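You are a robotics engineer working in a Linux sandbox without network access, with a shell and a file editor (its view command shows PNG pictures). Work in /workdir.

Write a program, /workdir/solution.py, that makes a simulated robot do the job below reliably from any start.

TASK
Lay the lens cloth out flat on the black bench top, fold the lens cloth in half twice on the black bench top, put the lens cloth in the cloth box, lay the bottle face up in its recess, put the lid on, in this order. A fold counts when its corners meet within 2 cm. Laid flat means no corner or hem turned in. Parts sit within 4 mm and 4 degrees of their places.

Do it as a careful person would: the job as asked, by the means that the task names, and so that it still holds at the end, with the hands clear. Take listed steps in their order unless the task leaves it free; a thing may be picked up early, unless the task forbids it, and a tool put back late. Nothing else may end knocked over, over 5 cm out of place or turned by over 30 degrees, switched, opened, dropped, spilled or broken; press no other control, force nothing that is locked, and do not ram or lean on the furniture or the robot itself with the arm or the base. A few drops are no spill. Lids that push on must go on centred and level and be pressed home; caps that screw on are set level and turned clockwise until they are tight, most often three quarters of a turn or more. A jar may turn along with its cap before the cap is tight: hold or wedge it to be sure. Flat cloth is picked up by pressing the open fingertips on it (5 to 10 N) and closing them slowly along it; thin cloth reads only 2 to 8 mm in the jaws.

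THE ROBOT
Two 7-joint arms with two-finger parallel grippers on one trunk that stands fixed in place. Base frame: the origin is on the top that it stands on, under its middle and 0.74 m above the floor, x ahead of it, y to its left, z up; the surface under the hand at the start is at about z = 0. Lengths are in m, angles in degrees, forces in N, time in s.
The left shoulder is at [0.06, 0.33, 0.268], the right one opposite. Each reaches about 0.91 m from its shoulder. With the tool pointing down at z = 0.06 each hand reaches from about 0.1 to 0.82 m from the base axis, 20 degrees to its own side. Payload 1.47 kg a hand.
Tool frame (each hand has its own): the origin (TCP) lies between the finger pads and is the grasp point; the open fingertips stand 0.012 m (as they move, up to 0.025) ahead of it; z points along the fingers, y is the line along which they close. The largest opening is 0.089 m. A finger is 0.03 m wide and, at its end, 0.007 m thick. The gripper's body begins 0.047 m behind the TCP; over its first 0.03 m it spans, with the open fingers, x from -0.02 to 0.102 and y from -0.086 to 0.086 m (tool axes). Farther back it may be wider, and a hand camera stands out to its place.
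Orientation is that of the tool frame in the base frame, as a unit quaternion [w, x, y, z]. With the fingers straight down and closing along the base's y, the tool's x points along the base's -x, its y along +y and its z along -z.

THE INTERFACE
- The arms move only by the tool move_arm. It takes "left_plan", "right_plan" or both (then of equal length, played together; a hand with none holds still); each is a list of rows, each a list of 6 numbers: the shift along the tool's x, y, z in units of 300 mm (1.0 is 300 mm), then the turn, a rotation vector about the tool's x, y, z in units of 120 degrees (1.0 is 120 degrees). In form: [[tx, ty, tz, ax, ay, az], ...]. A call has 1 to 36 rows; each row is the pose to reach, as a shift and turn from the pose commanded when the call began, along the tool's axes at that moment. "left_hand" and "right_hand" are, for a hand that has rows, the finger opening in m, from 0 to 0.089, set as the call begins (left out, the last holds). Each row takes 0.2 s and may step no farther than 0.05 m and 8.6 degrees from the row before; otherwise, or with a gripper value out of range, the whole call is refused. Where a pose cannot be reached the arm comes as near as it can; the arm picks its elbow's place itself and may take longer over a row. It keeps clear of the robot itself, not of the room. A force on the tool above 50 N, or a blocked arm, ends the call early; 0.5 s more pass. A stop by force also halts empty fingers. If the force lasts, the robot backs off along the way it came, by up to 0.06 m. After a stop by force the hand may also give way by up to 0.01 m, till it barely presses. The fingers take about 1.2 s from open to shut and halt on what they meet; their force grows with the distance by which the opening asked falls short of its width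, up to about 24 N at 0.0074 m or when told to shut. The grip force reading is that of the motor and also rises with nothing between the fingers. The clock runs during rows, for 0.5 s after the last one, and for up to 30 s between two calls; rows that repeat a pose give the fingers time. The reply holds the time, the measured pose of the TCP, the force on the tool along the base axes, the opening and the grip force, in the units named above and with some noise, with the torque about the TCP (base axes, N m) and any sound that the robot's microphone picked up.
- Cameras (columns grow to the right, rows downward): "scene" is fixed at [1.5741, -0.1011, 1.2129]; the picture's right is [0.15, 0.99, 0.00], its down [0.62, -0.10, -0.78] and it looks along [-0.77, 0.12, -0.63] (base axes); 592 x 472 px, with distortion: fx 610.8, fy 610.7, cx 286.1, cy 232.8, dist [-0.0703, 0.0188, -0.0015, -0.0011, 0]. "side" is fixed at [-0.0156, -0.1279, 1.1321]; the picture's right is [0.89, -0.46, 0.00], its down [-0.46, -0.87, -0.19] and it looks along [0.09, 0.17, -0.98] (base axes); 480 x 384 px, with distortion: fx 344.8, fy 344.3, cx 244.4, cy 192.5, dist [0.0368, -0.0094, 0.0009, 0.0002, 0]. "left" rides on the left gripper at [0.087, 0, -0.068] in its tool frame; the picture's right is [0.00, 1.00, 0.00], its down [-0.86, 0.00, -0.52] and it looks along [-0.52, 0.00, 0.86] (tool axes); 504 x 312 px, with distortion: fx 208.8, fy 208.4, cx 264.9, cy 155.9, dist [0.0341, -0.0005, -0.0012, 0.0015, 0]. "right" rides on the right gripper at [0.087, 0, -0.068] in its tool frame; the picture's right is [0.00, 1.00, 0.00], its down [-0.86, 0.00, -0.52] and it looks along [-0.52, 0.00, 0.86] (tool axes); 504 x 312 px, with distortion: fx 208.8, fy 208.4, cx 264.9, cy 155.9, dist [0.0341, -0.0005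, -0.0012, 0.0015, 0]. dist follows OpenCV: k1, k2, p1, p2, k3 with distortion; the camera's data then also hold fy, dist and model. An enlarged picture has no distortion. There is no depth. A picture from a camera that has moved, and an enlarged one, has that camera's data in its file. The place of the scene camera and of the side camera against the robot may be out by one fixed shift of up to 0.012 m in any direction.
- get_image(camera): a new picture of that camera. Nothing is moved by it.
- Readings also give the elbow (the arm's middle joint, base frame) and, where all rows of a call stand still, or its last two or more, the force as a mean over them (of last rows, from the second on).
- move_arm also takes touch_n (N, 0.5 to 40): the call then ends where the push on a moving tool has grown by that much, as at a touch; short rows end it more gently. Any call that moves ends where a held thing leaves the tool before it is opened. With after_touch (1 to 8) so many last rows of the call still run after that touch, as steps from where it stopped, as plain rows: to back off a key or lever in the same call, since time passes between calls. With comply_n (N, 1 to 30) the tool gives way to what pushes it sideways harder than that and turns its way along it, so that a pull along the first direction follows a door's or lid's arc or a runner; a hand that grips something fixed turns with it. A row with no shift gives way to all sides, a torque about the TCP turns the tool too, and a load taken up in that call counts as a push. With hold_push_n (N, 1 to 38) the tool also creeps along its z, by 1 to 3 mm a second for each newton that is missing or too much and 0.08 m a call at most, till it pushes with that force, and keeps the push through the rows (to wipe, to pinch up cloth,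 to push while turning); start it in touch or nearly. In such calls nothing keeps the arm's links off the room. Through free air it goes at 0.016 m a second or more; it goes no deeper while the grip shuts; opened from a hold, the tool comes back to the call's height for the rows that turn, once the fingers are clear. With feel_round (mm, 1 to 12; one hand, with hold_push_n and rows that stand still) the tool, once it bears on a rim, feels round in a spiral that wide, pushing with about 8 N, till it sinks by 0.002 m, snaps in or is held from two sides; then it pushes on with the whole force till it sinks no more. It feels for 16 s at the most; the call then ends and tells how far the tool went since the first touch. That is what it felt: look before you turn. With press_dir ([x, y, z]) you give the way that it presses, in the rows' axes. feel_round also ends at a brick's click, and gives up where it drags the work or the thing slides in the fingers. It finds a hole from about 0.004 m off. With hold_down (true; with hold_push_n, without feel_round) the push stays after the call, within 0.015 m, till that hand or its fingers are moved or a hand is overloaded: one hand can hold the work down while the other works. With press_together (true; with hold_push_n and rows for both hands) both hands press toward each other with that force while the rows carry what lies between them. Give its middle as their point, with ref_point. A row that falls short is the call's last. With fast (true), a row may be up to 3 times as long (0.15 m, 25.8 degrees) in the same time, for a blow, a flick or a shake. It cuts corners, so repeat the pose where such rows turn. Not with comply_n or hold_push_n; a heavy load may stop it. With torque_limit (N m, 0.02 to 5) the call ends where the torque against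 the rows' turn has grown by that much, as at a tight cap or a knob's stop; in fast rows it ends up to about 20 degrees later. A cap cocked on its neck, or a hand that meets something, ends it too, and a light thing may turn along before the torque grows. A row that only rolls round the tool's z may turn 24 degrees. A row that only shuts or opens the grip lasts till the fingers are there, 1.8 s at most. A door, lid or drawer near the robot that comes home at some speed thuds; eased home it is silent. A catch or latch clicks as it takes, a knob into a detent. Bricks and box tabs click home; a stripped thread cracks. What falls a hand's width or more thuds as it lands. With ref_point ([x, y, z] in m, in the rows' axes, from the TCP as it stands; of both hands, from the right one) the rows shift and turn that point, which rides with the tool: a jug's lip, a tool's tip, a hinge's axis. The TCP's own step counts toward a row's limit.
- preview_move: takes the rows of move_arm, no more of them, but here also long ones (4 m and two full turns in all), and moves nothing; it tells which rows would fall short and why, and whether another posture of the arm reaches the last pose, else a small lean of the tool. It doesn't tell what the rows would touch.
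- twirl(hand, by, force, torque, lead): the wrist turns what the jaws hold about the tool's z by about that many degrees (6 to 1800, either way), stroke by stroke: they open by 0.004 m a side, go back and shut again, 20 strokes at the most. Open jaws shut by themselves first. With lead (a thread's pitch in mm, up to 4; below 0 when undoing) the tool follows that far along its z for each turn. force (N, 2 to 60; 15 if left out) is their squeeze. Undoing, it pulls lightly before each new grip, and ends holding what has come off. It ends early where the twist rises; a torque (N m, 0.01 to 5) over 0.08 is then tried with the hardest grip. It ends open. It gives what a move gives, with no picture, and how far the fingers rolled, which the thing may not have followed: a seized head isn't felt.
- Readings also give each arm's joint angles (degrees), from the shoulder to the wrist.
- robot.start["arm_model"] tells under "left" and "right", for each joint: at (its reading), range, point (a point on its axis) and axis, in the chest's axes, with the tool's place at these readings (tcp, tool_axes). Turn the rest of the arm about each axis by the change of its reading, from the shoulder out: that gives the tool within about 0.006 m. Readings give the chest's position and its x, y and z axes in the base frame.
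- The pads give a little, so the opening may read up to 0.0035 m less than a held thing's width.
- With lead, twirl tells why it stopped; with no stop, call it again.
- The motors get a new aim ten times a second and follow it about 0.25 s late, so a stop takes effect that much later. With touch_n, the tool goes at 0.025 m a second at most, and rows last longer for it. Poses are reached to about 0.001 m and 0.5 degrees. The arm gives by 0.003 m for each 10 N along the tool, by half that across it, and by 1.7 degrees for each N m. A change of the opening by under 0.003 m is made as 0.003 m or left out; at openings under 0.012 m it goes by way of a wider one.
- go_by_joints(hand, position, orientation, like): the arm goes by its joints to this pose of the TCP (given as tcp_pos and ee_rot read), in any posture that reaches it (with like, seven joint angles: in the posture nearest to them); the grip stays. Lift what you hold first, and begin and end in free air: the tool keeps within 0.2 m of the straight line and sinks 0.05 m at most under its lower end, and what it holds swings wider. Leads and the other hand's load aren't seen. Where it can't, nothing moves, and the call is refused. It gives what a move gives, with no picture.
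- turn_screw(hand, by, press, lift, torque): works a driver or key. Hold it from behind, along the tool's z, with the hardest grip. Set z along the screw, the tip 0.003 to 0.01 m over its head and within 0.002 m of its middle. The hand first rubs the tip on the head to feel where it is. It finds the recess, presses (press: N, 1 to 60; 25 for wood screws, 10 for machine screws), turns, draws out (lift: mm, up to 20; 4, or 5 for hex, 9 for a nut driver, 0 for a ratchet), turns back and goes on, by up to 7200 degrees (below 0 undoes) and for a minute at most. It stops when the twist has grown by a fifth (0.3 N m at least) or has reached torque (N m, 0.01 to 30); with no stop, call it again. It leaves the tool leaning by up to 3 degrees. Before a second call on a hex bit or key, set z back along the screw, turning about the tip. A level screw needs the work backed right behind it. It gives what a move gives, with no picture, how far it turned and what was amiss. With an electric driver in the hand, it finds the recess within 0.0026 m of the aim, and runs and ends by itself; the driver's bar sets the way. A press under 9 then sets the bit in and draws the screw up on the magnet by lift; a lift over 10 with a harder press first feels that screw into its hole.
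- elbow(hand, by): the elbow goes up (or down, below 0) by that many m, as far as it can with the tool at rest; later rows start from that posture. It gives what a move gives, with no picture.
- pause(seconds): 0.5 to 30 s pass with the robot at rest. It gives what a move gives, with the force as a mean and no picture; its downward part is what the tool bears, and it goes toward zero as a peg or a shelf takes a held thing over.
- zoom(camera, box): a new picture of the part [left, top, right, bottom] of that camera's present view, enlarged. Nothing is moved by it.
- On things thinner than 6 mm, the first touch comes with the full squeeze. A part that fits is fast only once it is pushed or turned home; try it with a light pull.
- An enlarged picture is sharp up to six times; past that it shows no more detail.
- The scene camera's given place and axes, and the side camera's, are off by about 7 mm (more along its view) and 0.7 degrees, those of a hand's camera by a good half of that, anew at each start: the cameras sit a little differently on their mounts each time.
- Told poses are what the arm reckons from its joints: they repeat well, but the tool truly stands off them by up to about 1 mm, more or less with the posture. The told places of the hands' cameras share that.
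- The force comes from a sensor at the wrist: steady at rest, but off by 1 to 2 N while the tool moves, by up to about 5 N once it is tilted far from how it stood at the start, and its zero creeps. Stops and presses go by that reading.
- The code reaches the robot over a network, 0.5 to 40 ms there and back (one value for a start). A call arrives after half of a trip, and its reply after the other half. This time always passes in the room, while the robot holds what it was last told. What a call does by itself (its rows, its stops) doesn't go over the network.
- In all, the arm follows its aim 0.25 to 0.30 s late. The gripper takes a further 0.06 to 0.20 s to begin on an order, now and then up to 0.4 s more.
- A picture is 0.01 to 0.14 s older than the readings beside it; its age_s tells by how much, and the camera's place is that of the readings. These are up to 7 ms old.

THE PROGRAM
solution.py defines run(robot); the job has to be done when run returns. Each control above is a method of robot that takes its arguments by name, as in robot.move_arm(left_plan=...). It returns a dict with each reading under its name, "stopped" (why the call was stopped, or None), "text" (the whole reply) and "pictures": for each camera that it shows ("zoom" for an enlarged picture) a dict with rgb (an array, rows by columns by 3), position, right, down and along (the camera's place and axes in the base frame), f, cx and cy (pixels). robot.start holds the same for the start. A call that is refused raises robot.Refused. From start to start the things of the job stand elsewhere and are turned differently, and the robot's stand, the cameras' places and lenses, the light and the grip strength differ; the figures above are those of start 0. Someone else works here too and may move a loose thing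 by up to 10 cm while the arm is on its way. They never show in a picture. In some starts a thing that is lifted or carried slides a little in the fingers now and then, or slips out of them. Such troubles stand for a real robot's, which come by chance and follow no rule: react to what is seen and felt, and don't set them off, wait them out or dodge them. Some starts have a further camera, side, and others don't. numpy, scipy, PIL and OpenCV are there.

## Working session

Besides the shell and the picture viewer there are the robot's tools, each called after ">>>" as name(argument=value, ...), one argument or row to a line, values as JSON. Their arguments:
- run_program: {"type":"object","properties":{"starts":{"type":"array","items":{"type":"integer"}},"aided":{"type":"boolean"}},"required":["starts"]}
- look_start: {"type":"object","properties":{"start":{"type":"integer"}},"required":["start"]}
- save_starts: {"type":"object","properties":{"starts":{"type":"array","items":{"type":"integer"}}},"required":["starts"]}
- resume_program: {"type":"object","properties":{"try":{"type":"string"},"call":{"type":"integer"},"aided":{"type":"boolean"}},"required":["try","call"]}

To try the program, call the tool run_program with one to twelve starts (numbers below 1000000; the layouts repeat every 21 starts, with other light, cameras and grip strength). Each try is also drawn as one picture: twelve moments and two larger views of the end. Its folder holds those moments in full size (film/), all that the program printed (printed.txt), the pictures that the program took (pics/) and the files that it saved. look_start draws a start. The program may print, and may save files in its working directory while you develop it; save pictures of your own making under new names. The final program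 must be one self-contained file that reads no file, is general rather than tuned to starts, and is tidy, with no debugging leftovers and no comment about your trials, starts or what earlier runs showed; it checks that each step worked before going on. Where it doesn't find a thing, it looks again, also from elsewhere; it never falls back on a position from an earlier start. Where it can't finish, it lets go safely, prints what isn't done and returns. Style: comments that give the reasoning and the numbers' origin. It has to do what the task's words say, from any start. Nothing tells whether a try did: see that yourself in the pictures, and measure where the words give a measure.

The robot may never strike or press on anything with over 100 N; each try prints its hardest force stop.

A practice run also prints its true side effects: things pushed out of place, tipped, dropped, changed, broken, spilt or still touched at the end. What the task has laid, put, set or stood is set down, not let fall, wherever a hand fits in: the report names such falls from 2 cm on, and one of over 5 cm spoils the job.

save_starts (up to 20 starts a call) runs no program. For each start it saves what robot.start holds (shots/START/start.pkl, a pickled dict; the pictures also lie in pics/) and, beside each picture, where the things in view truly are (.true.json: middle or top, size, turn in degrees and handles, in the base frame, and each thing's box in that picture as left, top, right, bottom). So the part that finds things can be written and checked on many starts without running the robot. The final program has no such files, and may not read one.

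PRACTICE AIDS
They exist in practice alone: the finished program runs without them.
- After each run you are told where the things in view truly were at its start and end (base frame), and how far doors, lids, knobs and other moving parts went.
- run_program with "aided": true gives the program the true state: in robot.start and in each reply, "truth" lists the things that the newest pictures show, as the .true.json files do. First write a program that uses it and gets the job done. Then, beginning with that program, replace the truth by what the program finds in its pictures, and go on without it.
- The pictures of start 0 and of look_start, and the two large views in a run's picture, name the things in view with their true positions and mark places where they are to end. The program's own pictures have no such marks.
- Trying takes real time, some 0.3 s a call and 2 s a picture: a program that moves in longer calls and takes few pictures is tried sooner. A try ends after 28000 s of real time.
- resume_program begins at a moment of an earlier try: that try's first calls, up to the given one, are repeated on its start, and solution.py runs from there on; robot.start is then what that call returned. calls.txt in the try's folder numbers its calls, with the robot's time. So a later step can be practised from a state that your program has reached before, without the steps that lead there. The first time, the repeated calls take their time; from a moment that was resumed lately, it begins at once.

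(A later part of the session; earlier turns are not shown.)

```bash
cd /workdir; wc -l src/*; cat src/10_geometry.py src/20_arm.py
```

```text
   126 src/10_geometry.py
   406 src/20_arm.py
   321 src/30_sight.py
    77 src/40_cloth.py
   232 src/50_rigid.py
   538 src/60_job.py
   220 src/70_fold.py
    15 src/80_run.py
  1935 total
import copy
from collections import Counter, namedtuple
from contextlib import contextmanager, suppress
from itertools import islice, permutations, product

import cv2
import numpy as np
from scipy.ndimage import gaussian_filter1d, minimum_filter1d
from scipy.optimize import least_squares
from scipy.spatial.transform import Rotation as Rot

HANDS = ("left", "right")
SIDE = {"left": 1, "right": -1}
TIPS_DOWN = 0.026  # how far the ends of the shut fingers stand ahead of the TCP


class Trouble(Exception):
    """A step did not go as meant; the caller looks again and starts it anew."""


class Barred(Trouble):
    """An arm cannot go that way; it has touched nothing."""


class Slip(Trouble):
    """A held thing has left the fingers."""


class Unsafe(Exception):
    """Going on might do harm."""


# ----------------------------------------------------------------- geometry
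def unit(v):
    v = np.asarray(v, float)
    return v / max(np.linalg.norm(v), 1e-12)


def dist(a, b):
    return float(np.linalg.norm(np.subtract(a, b)))


def towards(deg):
    return np.array([np.cos(np.radians(deg)), np.sin(np.radians(deg))])


def bearing(v):
    return float(np.degrees(np.arctan2(v[1], v[0])))


def wrap(deg, period=360):
    return (deg + period / 2) % period - period / 2


def left_of(v):
    return np.array([-v[1], v[0]])


def other(hand):
    return "left" if hand == "right" else "right"


def pose(xy, z, yaw=0.0, lean=(0.0, 0.0)):
    """A hand pose [x, y, z, yaw, lean x, lean y]. The fingers point down, the camera
    (tool +x) stands out towards yaw, and the wrist leans by |lean| degrees along lean.
    Unlike quaternions these numbers can be blended without crossing the wrist's stop."""
    return np.array([xy[0], xy[1], z, yaw, lean[0], lean[1]], float)


def tilts(leans):
    """The rotation that makes an upright hand lean so; for one lean or an array of them."""
    return Rot.from_rotvec(leans @ np.array([[0, 1, 0], [-1, 0, 0]]), degrees=True)


def rotation(q):
    return tilts(q[4:]) * Rot.from_euler("xz", [180, q[3]], degrees=True)


def pose_of(position, rot):
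    up = -rot.apply([0, 0, 1])
    lean = unit(up[:2]) * np.degrees(np.arctan2(np.hypot(up[0], up[1]), up[2]))
    upright = tilts(-lean) * rot
    return np.r_[position, bearing(upright.apply([1, 0, 0])), lean]


def tip_pose(xy, z, yaw, lean=(0.0, 0.0)):
    """The pose that puts the ends of the shut fingers there."""
    q = pose(xy, z, yaw, lean)
    q[:3] -= rotation(q).apply([0, 0, TIPS_DOWN])
    return q


def raised(q, z):
    return np.r_[q[:2], z, q[3:]]


def shifted(q, by):
    return np.r_[q[:2] + by, q[2:]]


def moved(q, old, new):
    """The pose q, taken along with a thing from one frame (x, y, yaw) to another."""
    turn = new[2] - old[2]
    spin = np.c_[towards(turn), towards(turn + 90)]
    return np.r_[new[:2] + spin @ (q[:2] - old[:2]), q[2], q[3] + turn, spin @ q[4:]]


def outside(points, frame, length, width, rounding=0.0):
    """How far points lie outside a rectangle with that frame (x, y, yaw); below 0 inside."""
    local = np.abs((points - frame[:2]) @ np.c_[towards(frame[2]), towards(frame[2] + 90)])
    over = local - np.array([length, width]) / 2 + rounding
    return np.linalg.norm(np.maximum(over, 0), axis=1) + np.minimum(over.max(axis=1), 0) - rounding


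def corners_of(frame, length, width):
    along, across = towards(frame[2]) * length / 2, towards(frame[2] + 90) * width / 2
    return frame[:2] + np.array([along + across, -along + across, -along - across, along - across])


def apart(frame, size, other_frame, other_size):
    """How far the edge of one rectangle stays outside another."""
    ring = corners_of(frame, *size[:2])
    edge = np.vstack([np.linspace(ring[i - 1], ring[i], 15) for i in range(4)])
    return outside(edge, other_frame, *other_size[:2]).min()


# --------------------------------------------------------------------- arms
# The wall stands right behind the bench, whose back edge is at x = -0.18; the robot's
# pole stands on the origin.
WALL_X = -0.17
BENCH_FRONT = 0.515
POLE_RADIUS = 0.04
ARM_GAP = 0.012
COLUMN_BERTH = 0.2  # nearer to the other arm's column a hand gets caught under its shoulder
# The hand as balls (x, y, z, radius in the tool frame): fingers, linkage, body, wrist, camera.
HAND_BALLS = np.array([[0, 0, 0, .03], [0, .04, -.055, .035], [0, -.04, -.055, .035],
                       [0, 0, -.10, .058], [0, 0, -.17, .048], [0, 0, -.247, .052],
                       [.087, 0, -.068, .028]])
CAMERA = np.array([0.087, 0, -0.068])  # the hand camera in the tool frame, and its right, down, along
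CAMERA_AXES = np.array([[0, 1, 0], [-0.857, 0, -0.516], [-0.516, 0, 0.857]])
# How far the upper arm may lean back, in degrees. The first that clears the wall is used.
BACK_LIMITS = (28, 20, 40, 12, 4)
LEANS = np.array([(x, y) for x in range(-42, 43, 3) for y in range(-42, 43, 3) if np.hypot(x, y) <= 42], float)
PARK = {h: pose((0.42, 0.45 * SIDE[h]), 0.26) for h in HANDS}


def touch_height(q, opening):
    """The TCP's height at which the lowest corner of a fingertip meets the bench."""
    corners = [[x, y * (opening / 2 + 0.005), 0.026] for x in (-0.012, 0.012) for y in (-1, 1)]
    return -rotation(q).apply(corners)[:, 2].min()


def gap_between(a, b):
    """The least gap between two sets of balls."""
    return (np.linalg.norm(a[:, None, :3] - b[None, :, :3], axis=2) - a[:, None, 3] - b[None, :, 3]).min()


class Arm:
    """One arm's kinematics. The controller keeps the arms neither off the wall nor safely
    off each other, so every move is played through on this model first."""

    def __init__(self, hand, model, chest):
        self.hand = hand
        self.at = np.array(model["at"])
        self.limits = np.array(model["range"])
        self.points = np.array(model["point"]) + chest
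        self.axes = np.array([unit(a) for a in model["axis"]])
        self.tcp = np.array(model["tcp"]) + chest
        self.tool = np.array(model["tool_axes"]).T
        self.shoulder = self.points[0]
        self.upper = dist(self.points[3], self.points[1])
        self.fore = dist(self.points[4], self.points[3])
        self.hand_length = (self.tcp - self.points[5]) @ self.tool[:, 2]
        self.wrist_offset = dist(self.tcp - self.hand_length * self.tool[:, 2], self.points[5])
        # the elbow joint sits beside the upper arm's axis, by this angle
        self.elbow_skew = np.degrees(np.arctan2(dist(self.points[3], self.points[2]),
                                                dist(self.points[2], self.points[1])))

    def forward(self, joints):
        turns = Rot.from_rotvec(self.axes * np.radians(joints - self.at)[:, None]).as_matrix()
        rot, shift, points, axes = np.eye(3), np.zeros(3), [], []
        for point, axis, turn in zip(self.points, self.axes, turns):
            points.append(rot @ point + shift)
            axes.append(rot @ axis)
            shift = shift + rot @ (point - turn @ point)
            rot = rot @ turn
        return rot @ self.tcp + shift, rot @ self.tool, np.array(points), np.array(axes)

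    def follow(self, joints, q):
        """The joints after a short step to q: the controller takes the least joint motion."""
        goal = rotation(q).as_matrix()
        for _ in range(3):
            tcp, rot, points, axes = self.forward(joints)
            miss = np.r_[q[:3] - tcp, Rot.from_matrix(goal @ rot.T).as_rotvec()]
            jac = np.vstack([np.cross(axes, tcp - points).T, axes.T])
            joints = joints + np.degrees(jac.T @ np.linalg.solve(jac @ jac.T + 1e-5 * np.eye(6), miss))
        return joints

    def posture(self, q):
        """The joints for q with the elbow up and the wrist unwound."""
        joints = np.array([-SIDE[self.hand] * self.heading(q), -10, 0, 115, 0, 70, 0])
        tcp, rot = self.forward(joints)[:2]
        start, goal = pose_of(tcp, Rot.from_matrix(rot)), np.r_[q[:3], self.yaw_near(q, q[3]), q[4:]]
        start[3] = self.yaw_near(start, start[3])
        for t in np.linspace(0.2, 1, 5):
            joints = self.follow(joints, start + (goal - start) * t)
        return joints

    def balls(self, joints):
        """Column, upper arm, elbow housings, forearm and hand, as balls."""
        tcp, rot, points, axes = self.forward(joints)
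        top, elbow, wrist = points[2], points[3], points[4]
        arm = ([np.r_[self.shoulder - [0, 0, z], .07] for z in (0, .08, .16, .24)]
               + [np.r_[self.shoulder + (top - self.shoulder) * t, .06] for t in (.33, .67, 1)]
               + [np.r_[elbow + side * axes[3], .055] for side in (-.06, .06)]
               + [np.r_[elbow + (wrist - elbow) * t, .06] for t in (.2, .4, .6, .8, 1)])
        return np.vstack([arm, np.c_[tcp + HAND_BALLS[:, :3] @ rot.T, HAND_BALLS[:, 3]]])

    def room(self, joints):
        """The arm's gap to the wall and the pole, the hand's to the arm's own column, and the
        wrist's and the camera's to the bench."""
        balls = self.balls(joints)
        gaps = np.minimum(balls[:, 0] - WALL_X, np.hypot(balls[:, 0], balls[:, 1]) - POLE_RADIUS) - balls[:, 3]
        above = np.hypot(np.maximum(balls[-3:, 0] - BENCH_FRONT, 0), np.maximum(balls[-3:, 2], 0)) - balls[-3:, 3]
        return min(gaps.min(), gap_between(balls[:4], balls[-len(HAND_BALLS):]), above.min())

    def heading(self, xy):
        return bearing(np.asarray(xy)[:2] - self.shoulder[:2])

    def radius(self, xy):
        return dist(np.asarray(xy)[:2], self.shoulder[:2])

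    def yaw_near(self, xy, yaw, period=360):
        """The wrist is at mid-range with the camera pointing away from the shoulder."""
        return self.heading(xy) + wrap(yaw - self.heading(xy), period)

    def strain(self, tcp, leans, back_limit=BACK_LIMITS[0]):
        """How far the arm is from an easy posture with each of these leans (0: easy): it must
        be neither stretched, nor folded shut (the elbow's stop is at a span of 0.134), nor
        lean far back, unless it faces sideways, where the wall is not behind it."""
        up = tilts(leans).apply([0, 0, 1])
        flange = tcp + self.hand_length * up - self.shoulder
        out = flange * [1, 1, 0]
        across = out - np.sum(up * out, axis=1)[:, None] * up
        wrist = flange - self.wrist_offset * across / np.linalg.norm(across, axis=1)[:, None]
        span = np.linalg.norm(wrist, axis=1)
        ahead = np.sum(wrist * out, axis=1) / np.linalg.norm(out, axis=1)
        opening = np.arccos(np.clip((self.upper ** 2 + span ** 2 - self.fore ** 2) / (2 * self.upper * span), -1, 1))
        back = np.degrees(np.arctan2(wrist[:, 2], ahead) + opening) - 90 + self.elbow_skew
        back -= 0.5 * np.maximum(np.abs(np.degrees(np.arctan2(out[:, 1], out[:, 0]))) - 40, 0)
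        return (np.maximum(span - (self.upper + self.fore - 0.022), 0) + np.maximum(0.146 - span, 0)
                + np.maximum(back - back_limit, 0) * 0.005)

    def eased(self, q, back_limit=BACK_LIMITS[0]):
        """q with the least further lean, to or from the shoulder, that makes it an easy pose."""
        extra = np.array(sorted(np.arange(-50, 50.5, 0.5), key=abs))
        leans = q[4:] + extra[:, None] * towards(self.heading(q))
        return np.r_[q[:4], leans[np.argmin(self.strain(q[:3], leans, back_limit))]]


class Arms:
    """Checked motion of both arms."""

    def __init__(self, robot):
        self.robot = robot
        self.now = robot.start
        chest = np.array(robot.start["chest position"])
        self.arm = {h: Arm(h, robot.start["arm_model"][h], chest) for h in HANDS}
        self.things = {}  # {thing: frame} of what the hands must keep clear of
        self.shut = dict.fromkeys(HANDS, False)
        self.rehearsing = False
        self.knocks = 0

    def can(self, action, *args):
        """Whether all moves of that action are free. It is played on the model alone."""
        before = self.now, self.rehearsing
        self.rehearsing = True
        try:
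            action(*args)
            return True
        except Trouble:
            return False
        finally:
            self.now, self.rehearsing = before

    @contextmanager
    def working_on(self, *things):
        """Lets the hands come close to these things."""
        frames = {thing: self.things.pop(thing) for thing in things}
        try:
            yield frames
        finally:
            self.things.update(frames)

    def _imagine(self, joints):
        self.now = dict(self.now)
        for h, angles in joints.items():
            tcp, rot = self.arm[h].forward(angles)[:2]
            self.now.update({h + "_tcp_pos": tcp, h + "_joint angles": angles,
                             h + "_ee_rot": np.roll(Rot.from_matrix(rot).as_quat(), 1)})

    def frame(self, hand):
        w, x, y, z = self.now[hand + "_ee_rot"]
        return np.array(self.now[hand + "_tcp_pos"]), Rot.from_quat([x, y, z, w])

    def at(self, hand):
        q = pose_of(*self.frame(hand))
        q[3] = self.arm[hand].yaw_near(q, q[3])
        return q

    def joints(self, hand):
        return np.array(self.now[hand + "_joint angles"], float)

    def opening(self, hand):
        return self.now[hand + "_gripper_width"]

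    def _rows(self, ways, step, turn, back_limit):
        """Poses, one per row, along the straight ways of one or both hands, in step."""
        fine = {h: [self.at(h)] for h in ways}
        for leg in zip(*ways.values()):
            goals = {h: np.r_[q[:3], self.arm[h].yaw_near(q, q[3]), q[4:]] for h, q in zip(ways, leg)}
            starts = {h: fine[h][-1] for h in ways}
            count = max(max(dist(goals[h][:3], starts[h][:3]) / step, dist(goals[h][3:], starts[h][3:]) / turn)
                        for h in ways)
            count = max(1, int(np.ceil(count)))
            for h in ways:
                fine[h] += [starts[h] + (goals[h] - starts[h]) * (i + 1) / count for i in range(count)]
        if back_limit is None:
            return {h: fine[h][1:] for h in ways}
        fine = {h: fine[h][:1] + [self.arm[h].eased(q, back_limit) for q in fine[h][1:]] for h in ways}
        rows = {h: [] for h in ways}
        for i in range(1, len(next(iter(fine.values())))):
            parts = max(1, int(np.ceil(max(dist(fine[h][i][3:], fine[h][i - 1][3:]) for h in ways) / turn - 1e-6)))
            for h in ways:
                rows[h] += [fine[h][i - 1] + (fine[h][i] - fine[h][i - 1]) * (k + 1) / parts for k in range(parts)]
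        return rows

    def gap(self, joints):
        """The gap between the arms with these joints; an arm that is not named stays as it is."""
        return gap_between(*(self.arm[h].balls(joints[h] if h in joints else self.joints(h)) for h in HANDS))

    def room(self, hand, joints):
        """The arm's gap to all that stands about."""
        balls = self.arm[hand].balls(joints)[-len(HAND_BALLS):]
        gaps = [np.hypot(np.maximum(outside(balls[:, :2], frame, *thing.size[:2]), 0),
                         np.maximum(balls[:, 2] - thing.size[2], 0)) - balls[:, 3] for thing, frame in self.things.items()]
        return np.r_[(self.arm[hand].room(joints), *gaps)].min()

    def _objection(self, course):
        """What speaks against this course ({hand: joints} for each moment), or None. A move out
        of a tight place is fine as long as it makes nothing worse."""
        slack = 0 if self.rehearsing else 1  # a rehearsal is stricter, since the arms follow the model only roughly
        least_gap = min(ARM_GAP + 0.004 * (1 - slack), self.gap({}) - 0.002)
        least_room = {h: min(0.004 * (1 - slack), self.room(h, self.joints(h)) - 0.003) for h in HANDS}
        for joints in course:
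            for h, angles in joints.items():
                arm = self.arm[h]
                if (angles < arm.limits[:, 0] - 3 * slack).any() or (angles > arm.limits[:, 1] + 3 * slack).any():
                    return f"the {h} arm cannot reach that way"
                if self.room(h, angles) < least_room[h]:
                    return f"the {h} arm has no room that way"
            if self.gap(joints) < least_gap:
                return "the arms would meet"
        return None

    def _course(self, rows):
        joints = {h: self.joints(h) for h in rows}
        for row in zip(*rows.values()):
            joints = {h: self.arm[h].follow(joints[h], q) for h, q in zip(rows, row)}
            yield joints

    def _halt(self, reason):
        """An unasked stop is a mishap; several mean that the room is not as it is thought to be."""
        self.knocks += 1
        raise (Trouble if self.knocks < 4 else Unsafe)(reason)

    def _play(self, rows, options, patience=2):
        plans = {}
        for h in rows:
            origin, rot = self.frame(h)
            plans[h + "_plan"] = [[*(rot.inv().apply(q[:3] - origin) / 0.3),
                                   *((rot.inv() * rotation(q)).as_rotvec(degrees=True) / 120)] for q in rows[h]]
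        try:
            self.now = self.robot.move_arm(**plans, **options)
        except self.robot.Refused as refusal:
            raise Barred(str(refusal)) from None
        stopped = self.now["stopped"]
        if stopped and "held thing" in stopped:
            if self.shut["left" if "left hand" in stopped else "right"] or not patience:
                raise Slip(stopped)
            # Open fingers that spring back from the bench are taken for a loss: the move goes on.
            misses = [np.abs(np.array(rows[h]) - self.at(h)) @ [1, 1, 1, .005, .005, .005] for h in rows]
            return self._play({h: r[np.argmin(sum(misses)):] for h, r in rows.items()}, options, patience - 1)
        if stopped and "as much as was asked" not in stopped:
            self._halt(stopped)
        if not stopped and "out of reach" in self.now["text"]:
            for h in rows:
                if dist(self.at(h)[:3], rows[h][-1][:3]) > 0.008:
                    raise Barred(f"the {h} hand fell short of its goal")
        return bool(stopped)

    def move(self, ways, grip=None, step=0.045, fast=False, exact=False, rest=0, **options):
        """Moves the hands through their waypoints ({hand: pose or list of poses}).
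        exact: no lean is added to spare the arm. rest: so many further rows stand still at the
        end. Returns whether a touch that was asked for ended the move."""
        ways = {h: np.atleast_2d(way) for h, way in ways.items()}
        # a row may step 0.05 m and 8.6 degrees, a fast row three times that
        step, turn = (0.10, 20) if fast else (step, 7.5)
        for back_limit in (None,) if exact else BACK_LIMITS:
            rows = self._rows(ways, step, turn, back_limit)
            course = list(self._course(rows))
            objection = self._objection(course)
            if objection is None:
                break
        else:
            raise Barred(objection)
        if self.rehearsing:
            self._imagine(course[-1])
            return False
        rows = {h: r + r[-1:] * rest for h, r in rows.items()}
        if fast:
            options["fast"] = True
        if grip is not None:
            options.update({h + "_hand": grip for h in ways})
            self.shut.update(dict.fromkeys(ways, grip == 0))
        for first in range(0, len(next(iter(rows.values()))), 36):
            if self._play({h: r[first:first + 36] for h, r in rows.items()}, options):
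                return True
        return False

    def grip(self, hands, opening, **options):
        self.move({h: self.at(h) for h in hands}, grip=opening, exact=True, **options)

    def rise(self, hands, z, **options):
        if any(self.at(h)[2] < z - 0.003 for h in hands):
            self.move({h: raised(self.at(h), max(z, self.at(h)[2])) for h in hands}, **options)

    def hop(self, hand, q):
        """Takes a free hand to q by its joints. That swings it round its shoulder, and undoes the
        drift of elbow and wrist that straight moves bring. If the direct way is barred, it goes by
        way of a pose farther out."""
        self.rise([hand], 0.10, fast=True)
        arm, goal = self.arm[hand], self.arm[hand].posture(q)
        detours = [pose(arm.shoulder[:2] + 0.36 * towards(heading), z, heading)
                   for heading in sorted((-65, -35, 0, 35, 65), key=lambda h: abs(h - arm.heading(q))) for z in (0.16, 0.3)]
        objection, refusals = None, 0
        for way in [[]] + [[detour] for detour in detours]:
            stops = [self.joints(hand)] + [arm.posture(via) for via in way] + [goal]
            course = np.vstack([np.linspace(a, b, 2 + int(np.abs(b - a).max() / 8))[1:] for a, b in zip(stops, stops[1:])])
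            if min(arm.forward(joints)[0][2] for joints in course) < min(q[2], 0.10) - 0.015:
                continue
            objection = self._objection({hand: joints} for joints in course)
            if objection is None:
                objection = self._by_joints(hand, way + [q], stops[1:])
                if objection is None:
                    return
                refusals += 1
                if refusals == 2:
                    break
        raise Barred(objection or f"the {hand} hand would sweep the bench")

    def _by_joints(self, hand, way, postures):
        """Returns the controller's objection, if it has one."""
        if self.rehearsing:
            return self._imagine({hand: postures[-1]})
        for q, joints in zip(way, postures):
            x, y, z, w = rotation(q).as_quat()
            try:
                self.now = self.robot.go_by_joints(hand=hand, position=list(q[:3]), orientation=[w, x, y, z], like=list(joints))
            except self.robot.Refused as refusal:
                return str(refusal)
            if self.now["stopped"]:
                self._halt(self.now["stopped"])
        return None

    def elbow_up(self, hand):
        """Where the upper arm has drifted back towards the wall, brings it upright with the hand at rest."""
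        _, tilt, twist = self.joints(hand)[:3]
        if tilt > -20 or abs(twist) < 10:
            return
        if abs(twist) > 80:
            raise Trouble(f"the {hand} elbow would go round the wrong way")
        if self.rehearsing:  # the controller turns it by some 20 degrees at a time, and not always all the way
            joints, upright = self.joints(hand), self.arm[hand].posture(self.at(hand))
            share = min(1, 14 / max(abs(twist - upright[2]), 1))
            self._imagine({hand: self.arm[hand].follow(joints + share * (upright - joints), self.at(hand))})
        else:
            self.now = self.robot.elbow(hand=hand, by=0.1)

    def park(self, *hands):
        for hand in hands:
            if dist(self.at(hand)[:3], PARK[hand][:3]) > 0.02:
                self.hop(hand, PARK[hand])

    def suits(self, hand, q, margin=0.008):
        """Whether that pose is easy for the arm and leaves it room."""
        arm = self.arm[hand]
        if arm.strain(q[:3], q[None, 4:])[0] > 0 or abs(wrap(q[3] - arm.heading(q))) > 150:
            return False
        if self.arm[other(hand)].radius(q) < COLUMN_BERTH:
            return False
        joints = arm.posture(q)
        return self.room(hand, joints) > margin and self.gap({hand: joints}) > ARM_GAP + margin

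    def _cheapest(self, hand, poses, costs):
        easy = np.flatnonzero(self.arm[hand].strain(poses[:, :3], poses[:, 4:]) == 0)
        for i in easy[np.argsort(costs[easy])][:300]:
            if self.suits(hand, poses[i]):
                return poses[i]
        raise Barred(f"the {hand} hand has no room at {np.round(poses[:, :2].mean(axis=0), 2)}")

    def grasp_pose(self, hand, xy, yaw):
        """A pose with the fingertips on the bench at xy. If the hand has to lean, it does so mainly
        about the line of closing, so that both fingertips stay at one height."""
        poses = np.array([tip_pose(xy, -0.003, self.arm[hand].yaw_near(xy, yaw), lean) for lean in LEANS])
        return self._cheapest(hand, poses, np.hypot(LEANS @ towards(yaw), 4 * LEANS @ towards(yaw + 90)))

    def view_pose(self, hand, xy, height, yaws):
        """A pose whose camera, at that height, looks steeply down at xy. The fingers fill the
        picture's lower part, so xy is put 9 degrees above its middle: 22 off the tool's axis."""
        poses, costs = [], []
        leans = LEANS[(LEANS % 6 == 0).all(axis=1)]
        for rank, yaw in enumerate(yaws):
            rots = tilts(leans) * rotation(pose(xy, 0, yaw))
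            rays = rots.apply([-np.sin(np.radians(22)), 0, np.cos(np.radians(22))])
            tcps = np.r_[xy, 0] + rays * height / rays[:, 2:] - rots.apply(CAMERA)
            slant = np.degrees(np.arccos(-rays[:, 2]))
            poses.append(np.c_[tcps, np.full(len(leans), yaw), leans][slant < 55])
            costs.append((slant + 0.7 * np.linalg.norm(leans, axis=1) + 4 * rank)[slant < 55])
        return self._cheapest(hand, np.vstack(poses), np.concatenate(costs))
```

```bash
cd /workdir; cat src/30_sight.py
```

```text
# -------------------------------------------------------------------- sight
# The colour tests compare channels with each other, so they hold in any light.
def is_yellow(r, g, b):
    return (np.minimum(r, g) - b > 0.3 * np.maximum(r, g) + 6) & (g > 0.68 * r) & (g < 1.25 * r)


def is_blue(r, g, b):
    return (b - r > 0.24 * b + 5) & (b > 1.02 * g) & (g > r)


def is_green(r, g, b):
    return (g - r > 0.14 * g + 6) & (g > 1.03 * b)


class View:
    """An undistorted picture and the place it was taken from."""

    def __init__(self, picture, cast=1.0):
        self.rgb = cv2.GaussianBlur((picture["rgb"] / cast).astype(np.float32), (0, 0), 0.8)
        self.position = np.array(picture["position"])
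        self.axes = np.array([picture["right"], picture["down"], picture["along"]])
        self.f, self.middle = picture["f"], np.array([picture["cx"], picture["cy"]])
        # where a thing's outline is not its own: along the frame, and at the fingers
        self.blind = np.ones(self.rgb.shape[:2], np.uint8)
        self.blind[3:-3, 3:-3] = 0

    def remounted(self, error):
        """This view with the camera shifted and turned (m, rad, along its own axes)."""
        view = copy.copy(self)
        view.position = self.position + error[:3] @ self.axes
        view.axes = Rot.from_rotvec(error[3:]).as_matrix().T @ self.axes
        return view

    def pixels(self, points):
        rays = (np.asarray(points) - self.position) @ self.axes.T
        return self.middle + self.f * rays[..., :2] / np.maximum(rays[..., 2:], 1e-3)

    def on_plane(self, pixels, z):
        rays = np.c_[(pixels - self.middle) / self.f, np.ones(len(pixels))] @ self.axes
        return self.position[:2] + rays[:, :2] * (z - self.position[2]) / np.minimum(rays[:, 2:], -0.05)

    def colours(self, pixels):
        pixels = pixels.astype(np.float32)
        return cv2.remap(self.rgb, pixels[..., 0], pixels[..., 1], cv2.INTER_LINEAR, borderMode=cv2.BORDER_REPLICATE)

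    def sample(self, frame, along, across, z):
        """The colours, as (r, g, b), on a grid of points given in a thing's frame."""
        u, v = np.meshgrid(along, across, indexing="ij")
        xy = frame[:2] + u[..., None] * towards(frame[2]) + v[..., None] * towards(frame[2] + 90)
        return np.moveaxis(self.colours(self.pixels(np.dstack([xy, np.full(u.shape, z)]))), 2, 0)

    def patches(self, colour, z, least):
        """The patches of that colour with at least that area at the height z, largest first, as
        (area, outline in pixels, which of these pixels are truly the patch's edge)."""
        mask = colour(*np.moveaxis(self.rgb, 2, 0)).astype(np.uint8)
        found = []
        for contour in cv2.findContours(mask, cv2.RETR_EXTERNAL, cv2.CHAIN_APPROX_NONE)[0]:
            edge = contour[:, 0]
            area = cv2.contourArea(self.on_plane(edge, z).astype(np.float32))
            if area >= least and len(edge) >= 12:
                found.append((area, self._sharpened(edge), self.blind[edge[:, 1], edge[:, 0]] == 0))
        return sorted(found, key=lambda patch: -patch[0])

    def _sharpened(self, edge):
        """Moves each pixel of an outline across it, to where the colour changes fastest."""
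        normals = (np.roll(edge, -3, axis=0) - np.roll(edge, 3, axis=0))[:, ::-1] * [1, -1]
        normals = normals / np.maximum(np.linalg.norm(normals, axis=1, keepdims=True), 1)
        steps = np.arange(-3, 3.1, 0.5)
        profiles = self.colours(edge[:, None] + steps[:, None] * normals[:, None])
        weights = np.sum(np.diff(profiles, axis=1) ** 2, axis=2) ** 2 + 1e-6
        return edge + normals * (weights @ (steps[1:] - 0.25) / weights.sum(axis=1))[:, None]


Sight = namedtuple("Sight", "frame lift edge")
FEW_PIXELS = 70  # across a patch that is too small to be measured


class Thing:
    """A rigid thing. It is found by a coloured part that is an upright rectangular block.
    A frame is (x, y, yaw), with yaw along the length."""
    name = colour = length = width = bottom = top = None
    size = None      # length, width and height of the whole thing
    rounding = 0.0
    seat = (0.0, 0, 0.0)
    close_up = 0.35  # the camera's height for a measurement

    def misses(self, view, edge, frame, lift=0.0):
        """By how much the rays through these edge pixels miss the block's outline."""
        return np.min([outside(view.on_plane(edge, z + lift), frame, self.length, self.width, self.rounding)
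                       for z in np.linspace(self.bottom, self.top, 3)], axis=0)

    def _fit(self, view, edge, lift):
        """Fits x, y, yaw and lift; the lift shows in how large the block looks, if it fills enough pixels."""
        held = 0.04 if np.ptp(edge, axis=0).max() > FEW_PIXELS else 2.0
        middle, _, yaw = cv2.minAreaRect(view.on_plane(edge, self.top + lift).astype(np.float32))
        bounds = [-np.inf] * 3 + [-0.025], [np.inf] * 3 + [0.085]
        fits = []
        for turn in (0, 90):
            x = np.r_[middle, yaw + turn, lift]
            for scale in (0.05 * self.width, 0.015 * self.width):
                fit = least_squares(lambda x: np.r_[self.misses(view, edge, x[:3], x[3]), held * (x[3] - lift)], x,
                                    loss="cauchy", f_scale=scale, x_scale=[0.001, 0.001, 0.5, 0.002], bounds=bounds)
                x = fit.x
            fits.append(fit)
        return min(fits, key=lambda f: f.cost)

    def spot(self, view, lift=0.0):
        """A sight of the thing, or None if the view does not show it. It is expected to stand
        that much above the bench."""
        full = self.length * self.width
        for area, edge, true in view.patches(self.colour, self.top + lift, 0.35 * full):
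            # a block's outline is convex: dents in it come from glare, or from things in front
            hull = cv2.convexHull(edge.astype(np.float32))
            true = true & [cv2.pointPolygonTest(hull, tuple(pixel), True) < 3 for pixel in edge]
            if area < 2 * full and true.mean() > 0.3:
                edge = edge[true][::1 + true.sum() // 300]
                fit = self._fit(view, edge, lift)
                if np.mean(np.abs(fit.fun) < 0.04 * self.width + 0.002) > 0.65:
                    frame = self.recognise(view, fit.x[:3], fit.x[3])
                    if frame is not None:
                        return Sight(frame, fit.x[3], edge)
        return None

    def glimpse(self, view):
        """Where in a wide view the thing may be, as (frame, lift). A patch of its colour that is too
        small to be told is worth a closer look as well."""
        seen = self.spot(view)
        if seen is not None:
            return seen[:2]
        full = self.length * self.width
        for area, edge, _ in view.patches(self.colour, self.top, 0.25 * full):
            middle = view.on_plane(edge, self.top).mean(axis=0)
            if area < 2.5 * full and np.ptp(edge, axis=0).max() < FEW_PIXELS and WALL_X < middle[0] < BENCH_FRONT:
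                return np.r_[middle, 0], 0.0
        return None, 0.0

    def recognise(self, view, block, lift):
        """The thing's frame, given its block's, or None if that block is something else."""
        raise NotImplementedError


# The kit's sizes are as measured on it.
class Box(Thing):
    """Its yaw points from the bottle's end, which holds dark foam, to the cloth's end."""
    name, colour = "box", staticmethod(is_blue)
    length, width, bottom, top, rounding = 0.28, 0.21, 0.0, 0.05, 0.005
    size = (0.28, 0.21, 0.05)

    def recognise(self, view, block, lift):
        for frame in (block, block + [0, 0, 180]):
            r, g, b = view.sample(frame, np.linspace(-0.11, -0.08, 5), [-0.08, -0.07, 0.07, 0.08], 0.02)
            if np.mean(~is_blue(r, g, b) & ~is_yellow(r, g, b)) > 0.5:
                return np.r_[frame[:2], wrap(frame[2])]
        return None


class Lid(Thing):
    """A plate on a low lip, with a dark knob in its middle."""
    name, colour = "lid", staticmethod(is_blue)
    length, width, bottom, top = 0.284, 0.214, 0.008, 0.012
    size = (0.284, 0.214, 0.012)
    # It is held by the knob: that is so thick, the fingertips stay so high, and the hand may be so turned.
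    thickness, tips_at, turns = 0.034, 0.015, (0, 90, 180, 270)
    # Its seat: so far along the box, so turned against it, and so high (the box's height less the lip).
    seat = (0.0, 0, 0.042)
    seated_within = 0.002  # with one side of its lip on the box's rim it stands 4 mm high
    spare_in_box = 0.02

    def recognise(self, view, block, lift):
        knob = is_blue(*view.sample(block, [-0.004, 0.004], [-0.004, 0.004], 0.034 + lift))
        plate = is_blue(*view.sample(block, [-0.1, -0.08, 0.08, 0.1], [-0.07, 0.07], self.top + lift))
        return block if knob.mean() < 0.5 and plate.mean() > 0.7 else None


class Bottle(Thing):
    """Found by its green label. Its yaw points to the cap."""
    name, colour = "bottle", staticmethod(is_green)
    length, width, bottom, top = 0.050, 0.022, 0.028, 0.028
    size = (0.108, 0.034, 0.028)
    thickness, tips_at, turns = 0.034, 0.008, (0, 180)
    seat = (-0.100, 90, 0.004)
    seated_within = 0.004  # with one end on the foam it stands 7 mm high
    spare_in_box = 0.007   # the box's walls leave the fingers no more
    close_up = 0.24
    label_offset = 0.016  # from the label's middle to the bottle's

    def recognise(self, view, block, lift):
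        z = self.top + lift
        rim = view.sample(block, [-0.031, 0.031], [-0.006, 0.006], z)
        if np.median(rim[0]) < 1.3 * view.sample(block, [-0.022, 0.022], [-0.009, 0.009], z)[0].mean():
            return None  # no white body round it

        def cap_ahead(frame):
            # The label reads towards the cap, and its lower line is the longer one. Also the
            # cap is darker than the bench.
            ends = np.r_[np.linspace(-0.02, -0.013, 8), np.linspace(0.013, 0.02, 8)]
            line = view.sample(frame, ends, np.linspace(-0.006, -0.002, 5), z)[0].mean()
            cap = view.sample(frame, np.linspace(0.048, 0.064, 5), np.linspace(-0.008, 0.008, 5), 0.02 + lift).mean()
            return np.log(line + 1) - 0.3 * np.log(cap + 1)

        frame = max((block, block + [0, 0, 180]), key=cap_ahead)
        return np.r_[frame[:2] + self.label_offset * towards(frame[2]), wrap(frame[2])]


BOX, LID, BOTTLE = Box(), Lid(), Bottle()
COMPARTMENT = 0.038  # how far along the box the middle of the cloth's compartment lies
# Where the hands look when they search; each view shows some 0.3 m round its place.
SEARCH = {"left": [(0.3, 0.36), (0.3, 0.05), (0.25, 0.58), (0.15, 0.1)],
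          "right": [(0.3, -0.36), (0.17, -0.13), (0.17, -0.54), (0.35, 0.0)]}


class Eyes:
    """Takes pictures with the hands' cameras and corrects for how these truly sit."""

    def __init__(self, arms):
        self.arms = arms
        self.lens = {h: arms.robot.get_image(camera=h)["pictures"][h] for h in HANDS}
        self.cast = {h: self._cast(self.lens[h]["rgb"]) for h in HANDS}
        self.error = {h: np.zeros(6) for h in HANDS}

    @staticmethod
    def _cast(rgb):
        """The camera's colour cast, from the bench top, which is the commonest dark grey."""
        pixels = rgb.reshape(-1, 3).astype(float)
        light = pixels.max(axis=1)
        grey = np.median(pixels[(light > 35) & (light < 130) & (np.ptp(pixels, axis=1) < 0.25 * light)], axis=0)
        return grey / grey.mean() * [1.015, 1, 0.985]  # the bench itself is slightly bluish

    def snap(self, hand, point=None, radius=None):
        """A picture, enlarged to the ball of that radius round the point if one is given."""
        lens = self.lens[hand]
        size = np.array(lens["rgb"].shape[1::-1])
        tcp, rot = self.arms.frame(hand)
        box = np.r_[0, 0, size]
        if point is not None:
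            ray = CAMERA_AXES @ (rot.inv().apply(point - tcp) - CAMERA)
            middle = np.clip([lens["cx"], lens["cy"]] + lens["f"] * ray[:2] / ray[2], 0, size)
            half = max(lens["f"] * radius / ray[2], 20)
            box = np.r_[np.maximum(middle - half, 0), np.minimum(middle + half, size)]
        picture = self.arms.robot.zoom(camera=hand, box=[int(v) for v in box])["pictures"]["zoom"]
        view = View(picture, self.cast[hand]).remounted(self.error[hand])
        gap = self.arms.opening(hand) / 2
        tip = 0.028 - 0.28 * gap  # the fingers draw back as they open
        for side in (-1, 1):
            corners = [[x, side * (gap + y), z] for x in (-0.019, 0.019)
                       for y, z in ((-0.004, tip), (0.012, tip), (-0.004, -0.04), (0.04, -0.04))]
            hull = cv2.convexHull(view.pixels(tcp + rot.apply(corners)).astype(np.int32))
            cv2.fillConvexPoly(view.blind, hull, 1)
        return view

    def look(self, hand, xy, height, radius, *yaws):
        """Brings the hand's camera over xy, with one of these yaws if any are given, and takes a picture."""
        arms = self.arms
        yaws = yaws or arms.arm[hand].heading(xy) + np.array([0, -45, 45, -90, 90])

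        def approach(higher):
            q = arms.view_pose(hand, xy, height + higher, yaws)
            if dist(arms.at(hand), q) > 0.01:
                arms.hop(hand, q)

        for higher in (0, 0.07, 0.14, 0.21):
            with suppress(Barred):  # the controller may object where the model does not
                if arms.can(approach, higher):
                    approach(higher)
                    break
        else:
            approach(0)
        if arms.opening(hand) < 0.085:
            arms.grip([hand], 0.089)
        return None if arms.rehearsing else self.snap(hand, np.r_[xy, 0], radius)

    def find(self, hand, thing, guess=None, lift=0.0):
        """A sight of the thing from close by. Where it is not at the guess, the hand looks over
        its part of the bench from several places."""
        for place in [None] + SEARCH[hand]:
            try:
                if place is not None:
                    guess, lift = thing.glimpse(self.look(hand, np.array(place), 0.42, 0.3))
                for _ in range(3 if guess is not None else 0):
                    # Turned sideways the hand can look straight down, so that the box does not show under its lid.
                    yaws = self.arms.arm[hand].heading(guess) + np.array([-90, 90]) if lift > 0.03 else []
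                    seen = thing.spot(self.look(hand, guess[:2], thing.close_up + lift, 0.55 * thing.length + 0.06, *yaws), lift)
                    if seen is None:
                        break
                    if dist(seen.frame[:2], guess[:2]) < 0.03:
                        return seen
                    guess, lift = seen[:2]
            except Trouble as trouble:
                print(f"looking for the {thing.name}: {trouble}")
        raise Trouble(f"the {thing.name} is not to be seen")

    def calibrate(self, hand, thing, frame):
        """Each camera sits some 4 mm and half a degree off its told place. A thing of known size,
        seen from three sides, shows by how much: only the true mount makes the views agree."""
        heading = np.clip(self.arms.arm[hand].heading(frame), -30, 30)
        self.error[hand] = np.zeros(6)
        sights = []
        for turn, height in ((-75, 0.35), (0, 0.30), (75, 0.35)):
            view = self.look(hand, frame[:2], height, 0.21, heading + turn)
            seen = thing.spot(view)
            if seen is None:
                raise Trouble(f"the {thing.name} was not seen from all sides")
            sights.append((view, seen.edge))

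        def misses(x):
            return np.concatenate([thing.misses(view.remounted(x[:6]), edge, x[6:]) for view, edge in sights])

        def costs(x, scale):
            # stray pixels saturate; all edges together count as 30 readings good to 0.5 mm
            edges = scale * np.arctan(misses(x) / scale)
            return np.r_[edges / 0.0005 * np.sqrt(30 / len(edges)), x[:3] / [0.004, 0.004, 0.008], x[3:6] / np.radians(0.4)]

        x = np.r_[np.zeros(6), frame]
        for scale in (0.015, 0.004, 0.001):
            x = least_squares(costs, x, args=(scale,), x_scale=[.001] * 3 + [.003] * 3 + [.001, .001, .5]).x
        if np.mean(np.abs(misses(x)) < 0.002) < 0.8:
            raise Trouble(f"the views of the {thing.name} disagree")
        self.error[hand] = x[:6]
        return x[6:]
```

```bash
cd /workdir; cat src/40_cloth.py
```

```text
# -------------------------------------------------------------------- cloth
CLOTH = 0.315  # the length of a hem


class Outline:
    """The cloth's outline on the bench, anticlockwise, with a point for each millimetre.
    Folds inside it hardly show, so all judgements go by the outline alone."""

    def __init__(self, view, z=0.002):
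        patches = view.patches(is_yellow, z, 0.0006)
        if not patches:
            raise Trouble("the cloth is not in view")
        self.area, edge, true = patches[0]
        self.eye = view.position
        ring = view.on_plane(edge, z)
        if cv2.contourArea(ring.astype(np.float32), True) < 0:
            ring, true = ring[::-1], true[::-1]
        ring = gaussian_filter1d(ring, 1, axis=0, mode="wrap")
        way = np.r_[0, np.cumsum(np.linalg.norm(np.roll(ring, -1, axis=0) - ring, axis=1))][:-1]
        marks = np.arange(0, way[-1], 0.001)
        self.points = np.c_[np.interp(marks, way, ring[:, 0]), np.interp(marks, way, ring[:, 1])]
        self.true = np.interp(marks, way, true) > 0.5
        self.middle = (self.points.min(axis=0) + self.points.max(axis=0)) / 2
        self.share = self.area / CLOTH ** 2

    def bends(self, reach=25):
        """For each point the inner angle and its bisector, judged over so many mm to each side."""
        back, on = (np.roll(self.points, k, axis=0) - self.points for k in (reach, -reach))
        onward = np.degrees(np.arctan2(on[:, 1], on[:, 0]))
        angles = (np.degrees(np.arctan2(back[:, 1], back[:, 0])) - onward) % 360
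        return angles, wrap(onward + angles / 2)

    def tip(self, index):
        angles, inward = self.bends()
        return Tip(self.points[index], inward[index], angles[index])

    def nearest(self, xy):
        return self.points[np.argmin(np.linalg.norm(self.points - xy, axis=1))]

    def farthest(self, direction, near):
        """The tip that reaches farthest that way within 4 cm of near; on a plain edge, the nearest point."""
        away = np.linalg.norm(self.points - near, axis=1)
        return self.tip(int(np.argmax(self.points @ towards(direction) - 0.25 * away - (away > 0.04) - ~self.true)))

    def tips(self, widest=135):
        """The outline's tips, in order."""
        angles = self.bends()[0]
        sharpest = minimum_filter1d(angles, 61, mode="wrap")
        return [self.tip(i) for i in np.flatnonzero((angles == sharpest) & (angles < widest) & self.true)]

    def fit(self, length, width):
        """How well the outline fits a piece of about that size. Old creases shorten the cloth and skew it
        a little, so each of the four sides is fitted by itself, starting from the best rectangle."""
        middle, (a, b), yaw = cv2.minAreaRect(self.points.astype(np.float32))
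        on_bench = self.true & (self.points[:, 0] < BENCH_FRONT - 0.004)
        if (~on_bench).sum() > 100:  # a part hangs over the edge
            middle = (self.points[:, 0].min() + width / 2, middle[1])
        edge = self.points[on_bench if on_bench.sum() > 100 else slice(None)][::3]
        frame = least_squares(lambda f: outside(edge, f, length, width), np.r_[middle, yaw + 90 * (a < b)],
                              loss="soft_l1", f_scale=0.003, x_scale=[.001, .001, .5]).x
        rectangle = corners_of(frame, length, width)

        def misses(corners):
            return np.max([(a - edge) @ left_of(unit(b - a)) for a, b in zip(corners, np.roll(corners, -1, axis=0))], axis=0)

        corners = least_squares(lambda x: np.r_[misses(x.reshape(4, 2)), 0.3 * (x - rectangle.ravel())], rectangle.ravel(),
                                loss="cauchy", f_scale=0.002, x_scale=0.001).x.reshape(4, 2)
        sides = np.linalg.norm(corners - np.roll(corners, -1, axis=0), axis=1)
        return Fit(frame, corners, np.abs(misses(corners)).max(), np.array([dist(self.nearest(c), c) for c in corners]),
                   sides - [length, width, length, width])


Tip = namedtuple("Tip", "xy inward angle")
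# stray: how far the outline leaves the sides; gaps: how far it stays from each corner; excess: by how much each side is too long
Fit = namedtuple("Fit", "frame corners stray gaps excess")
```

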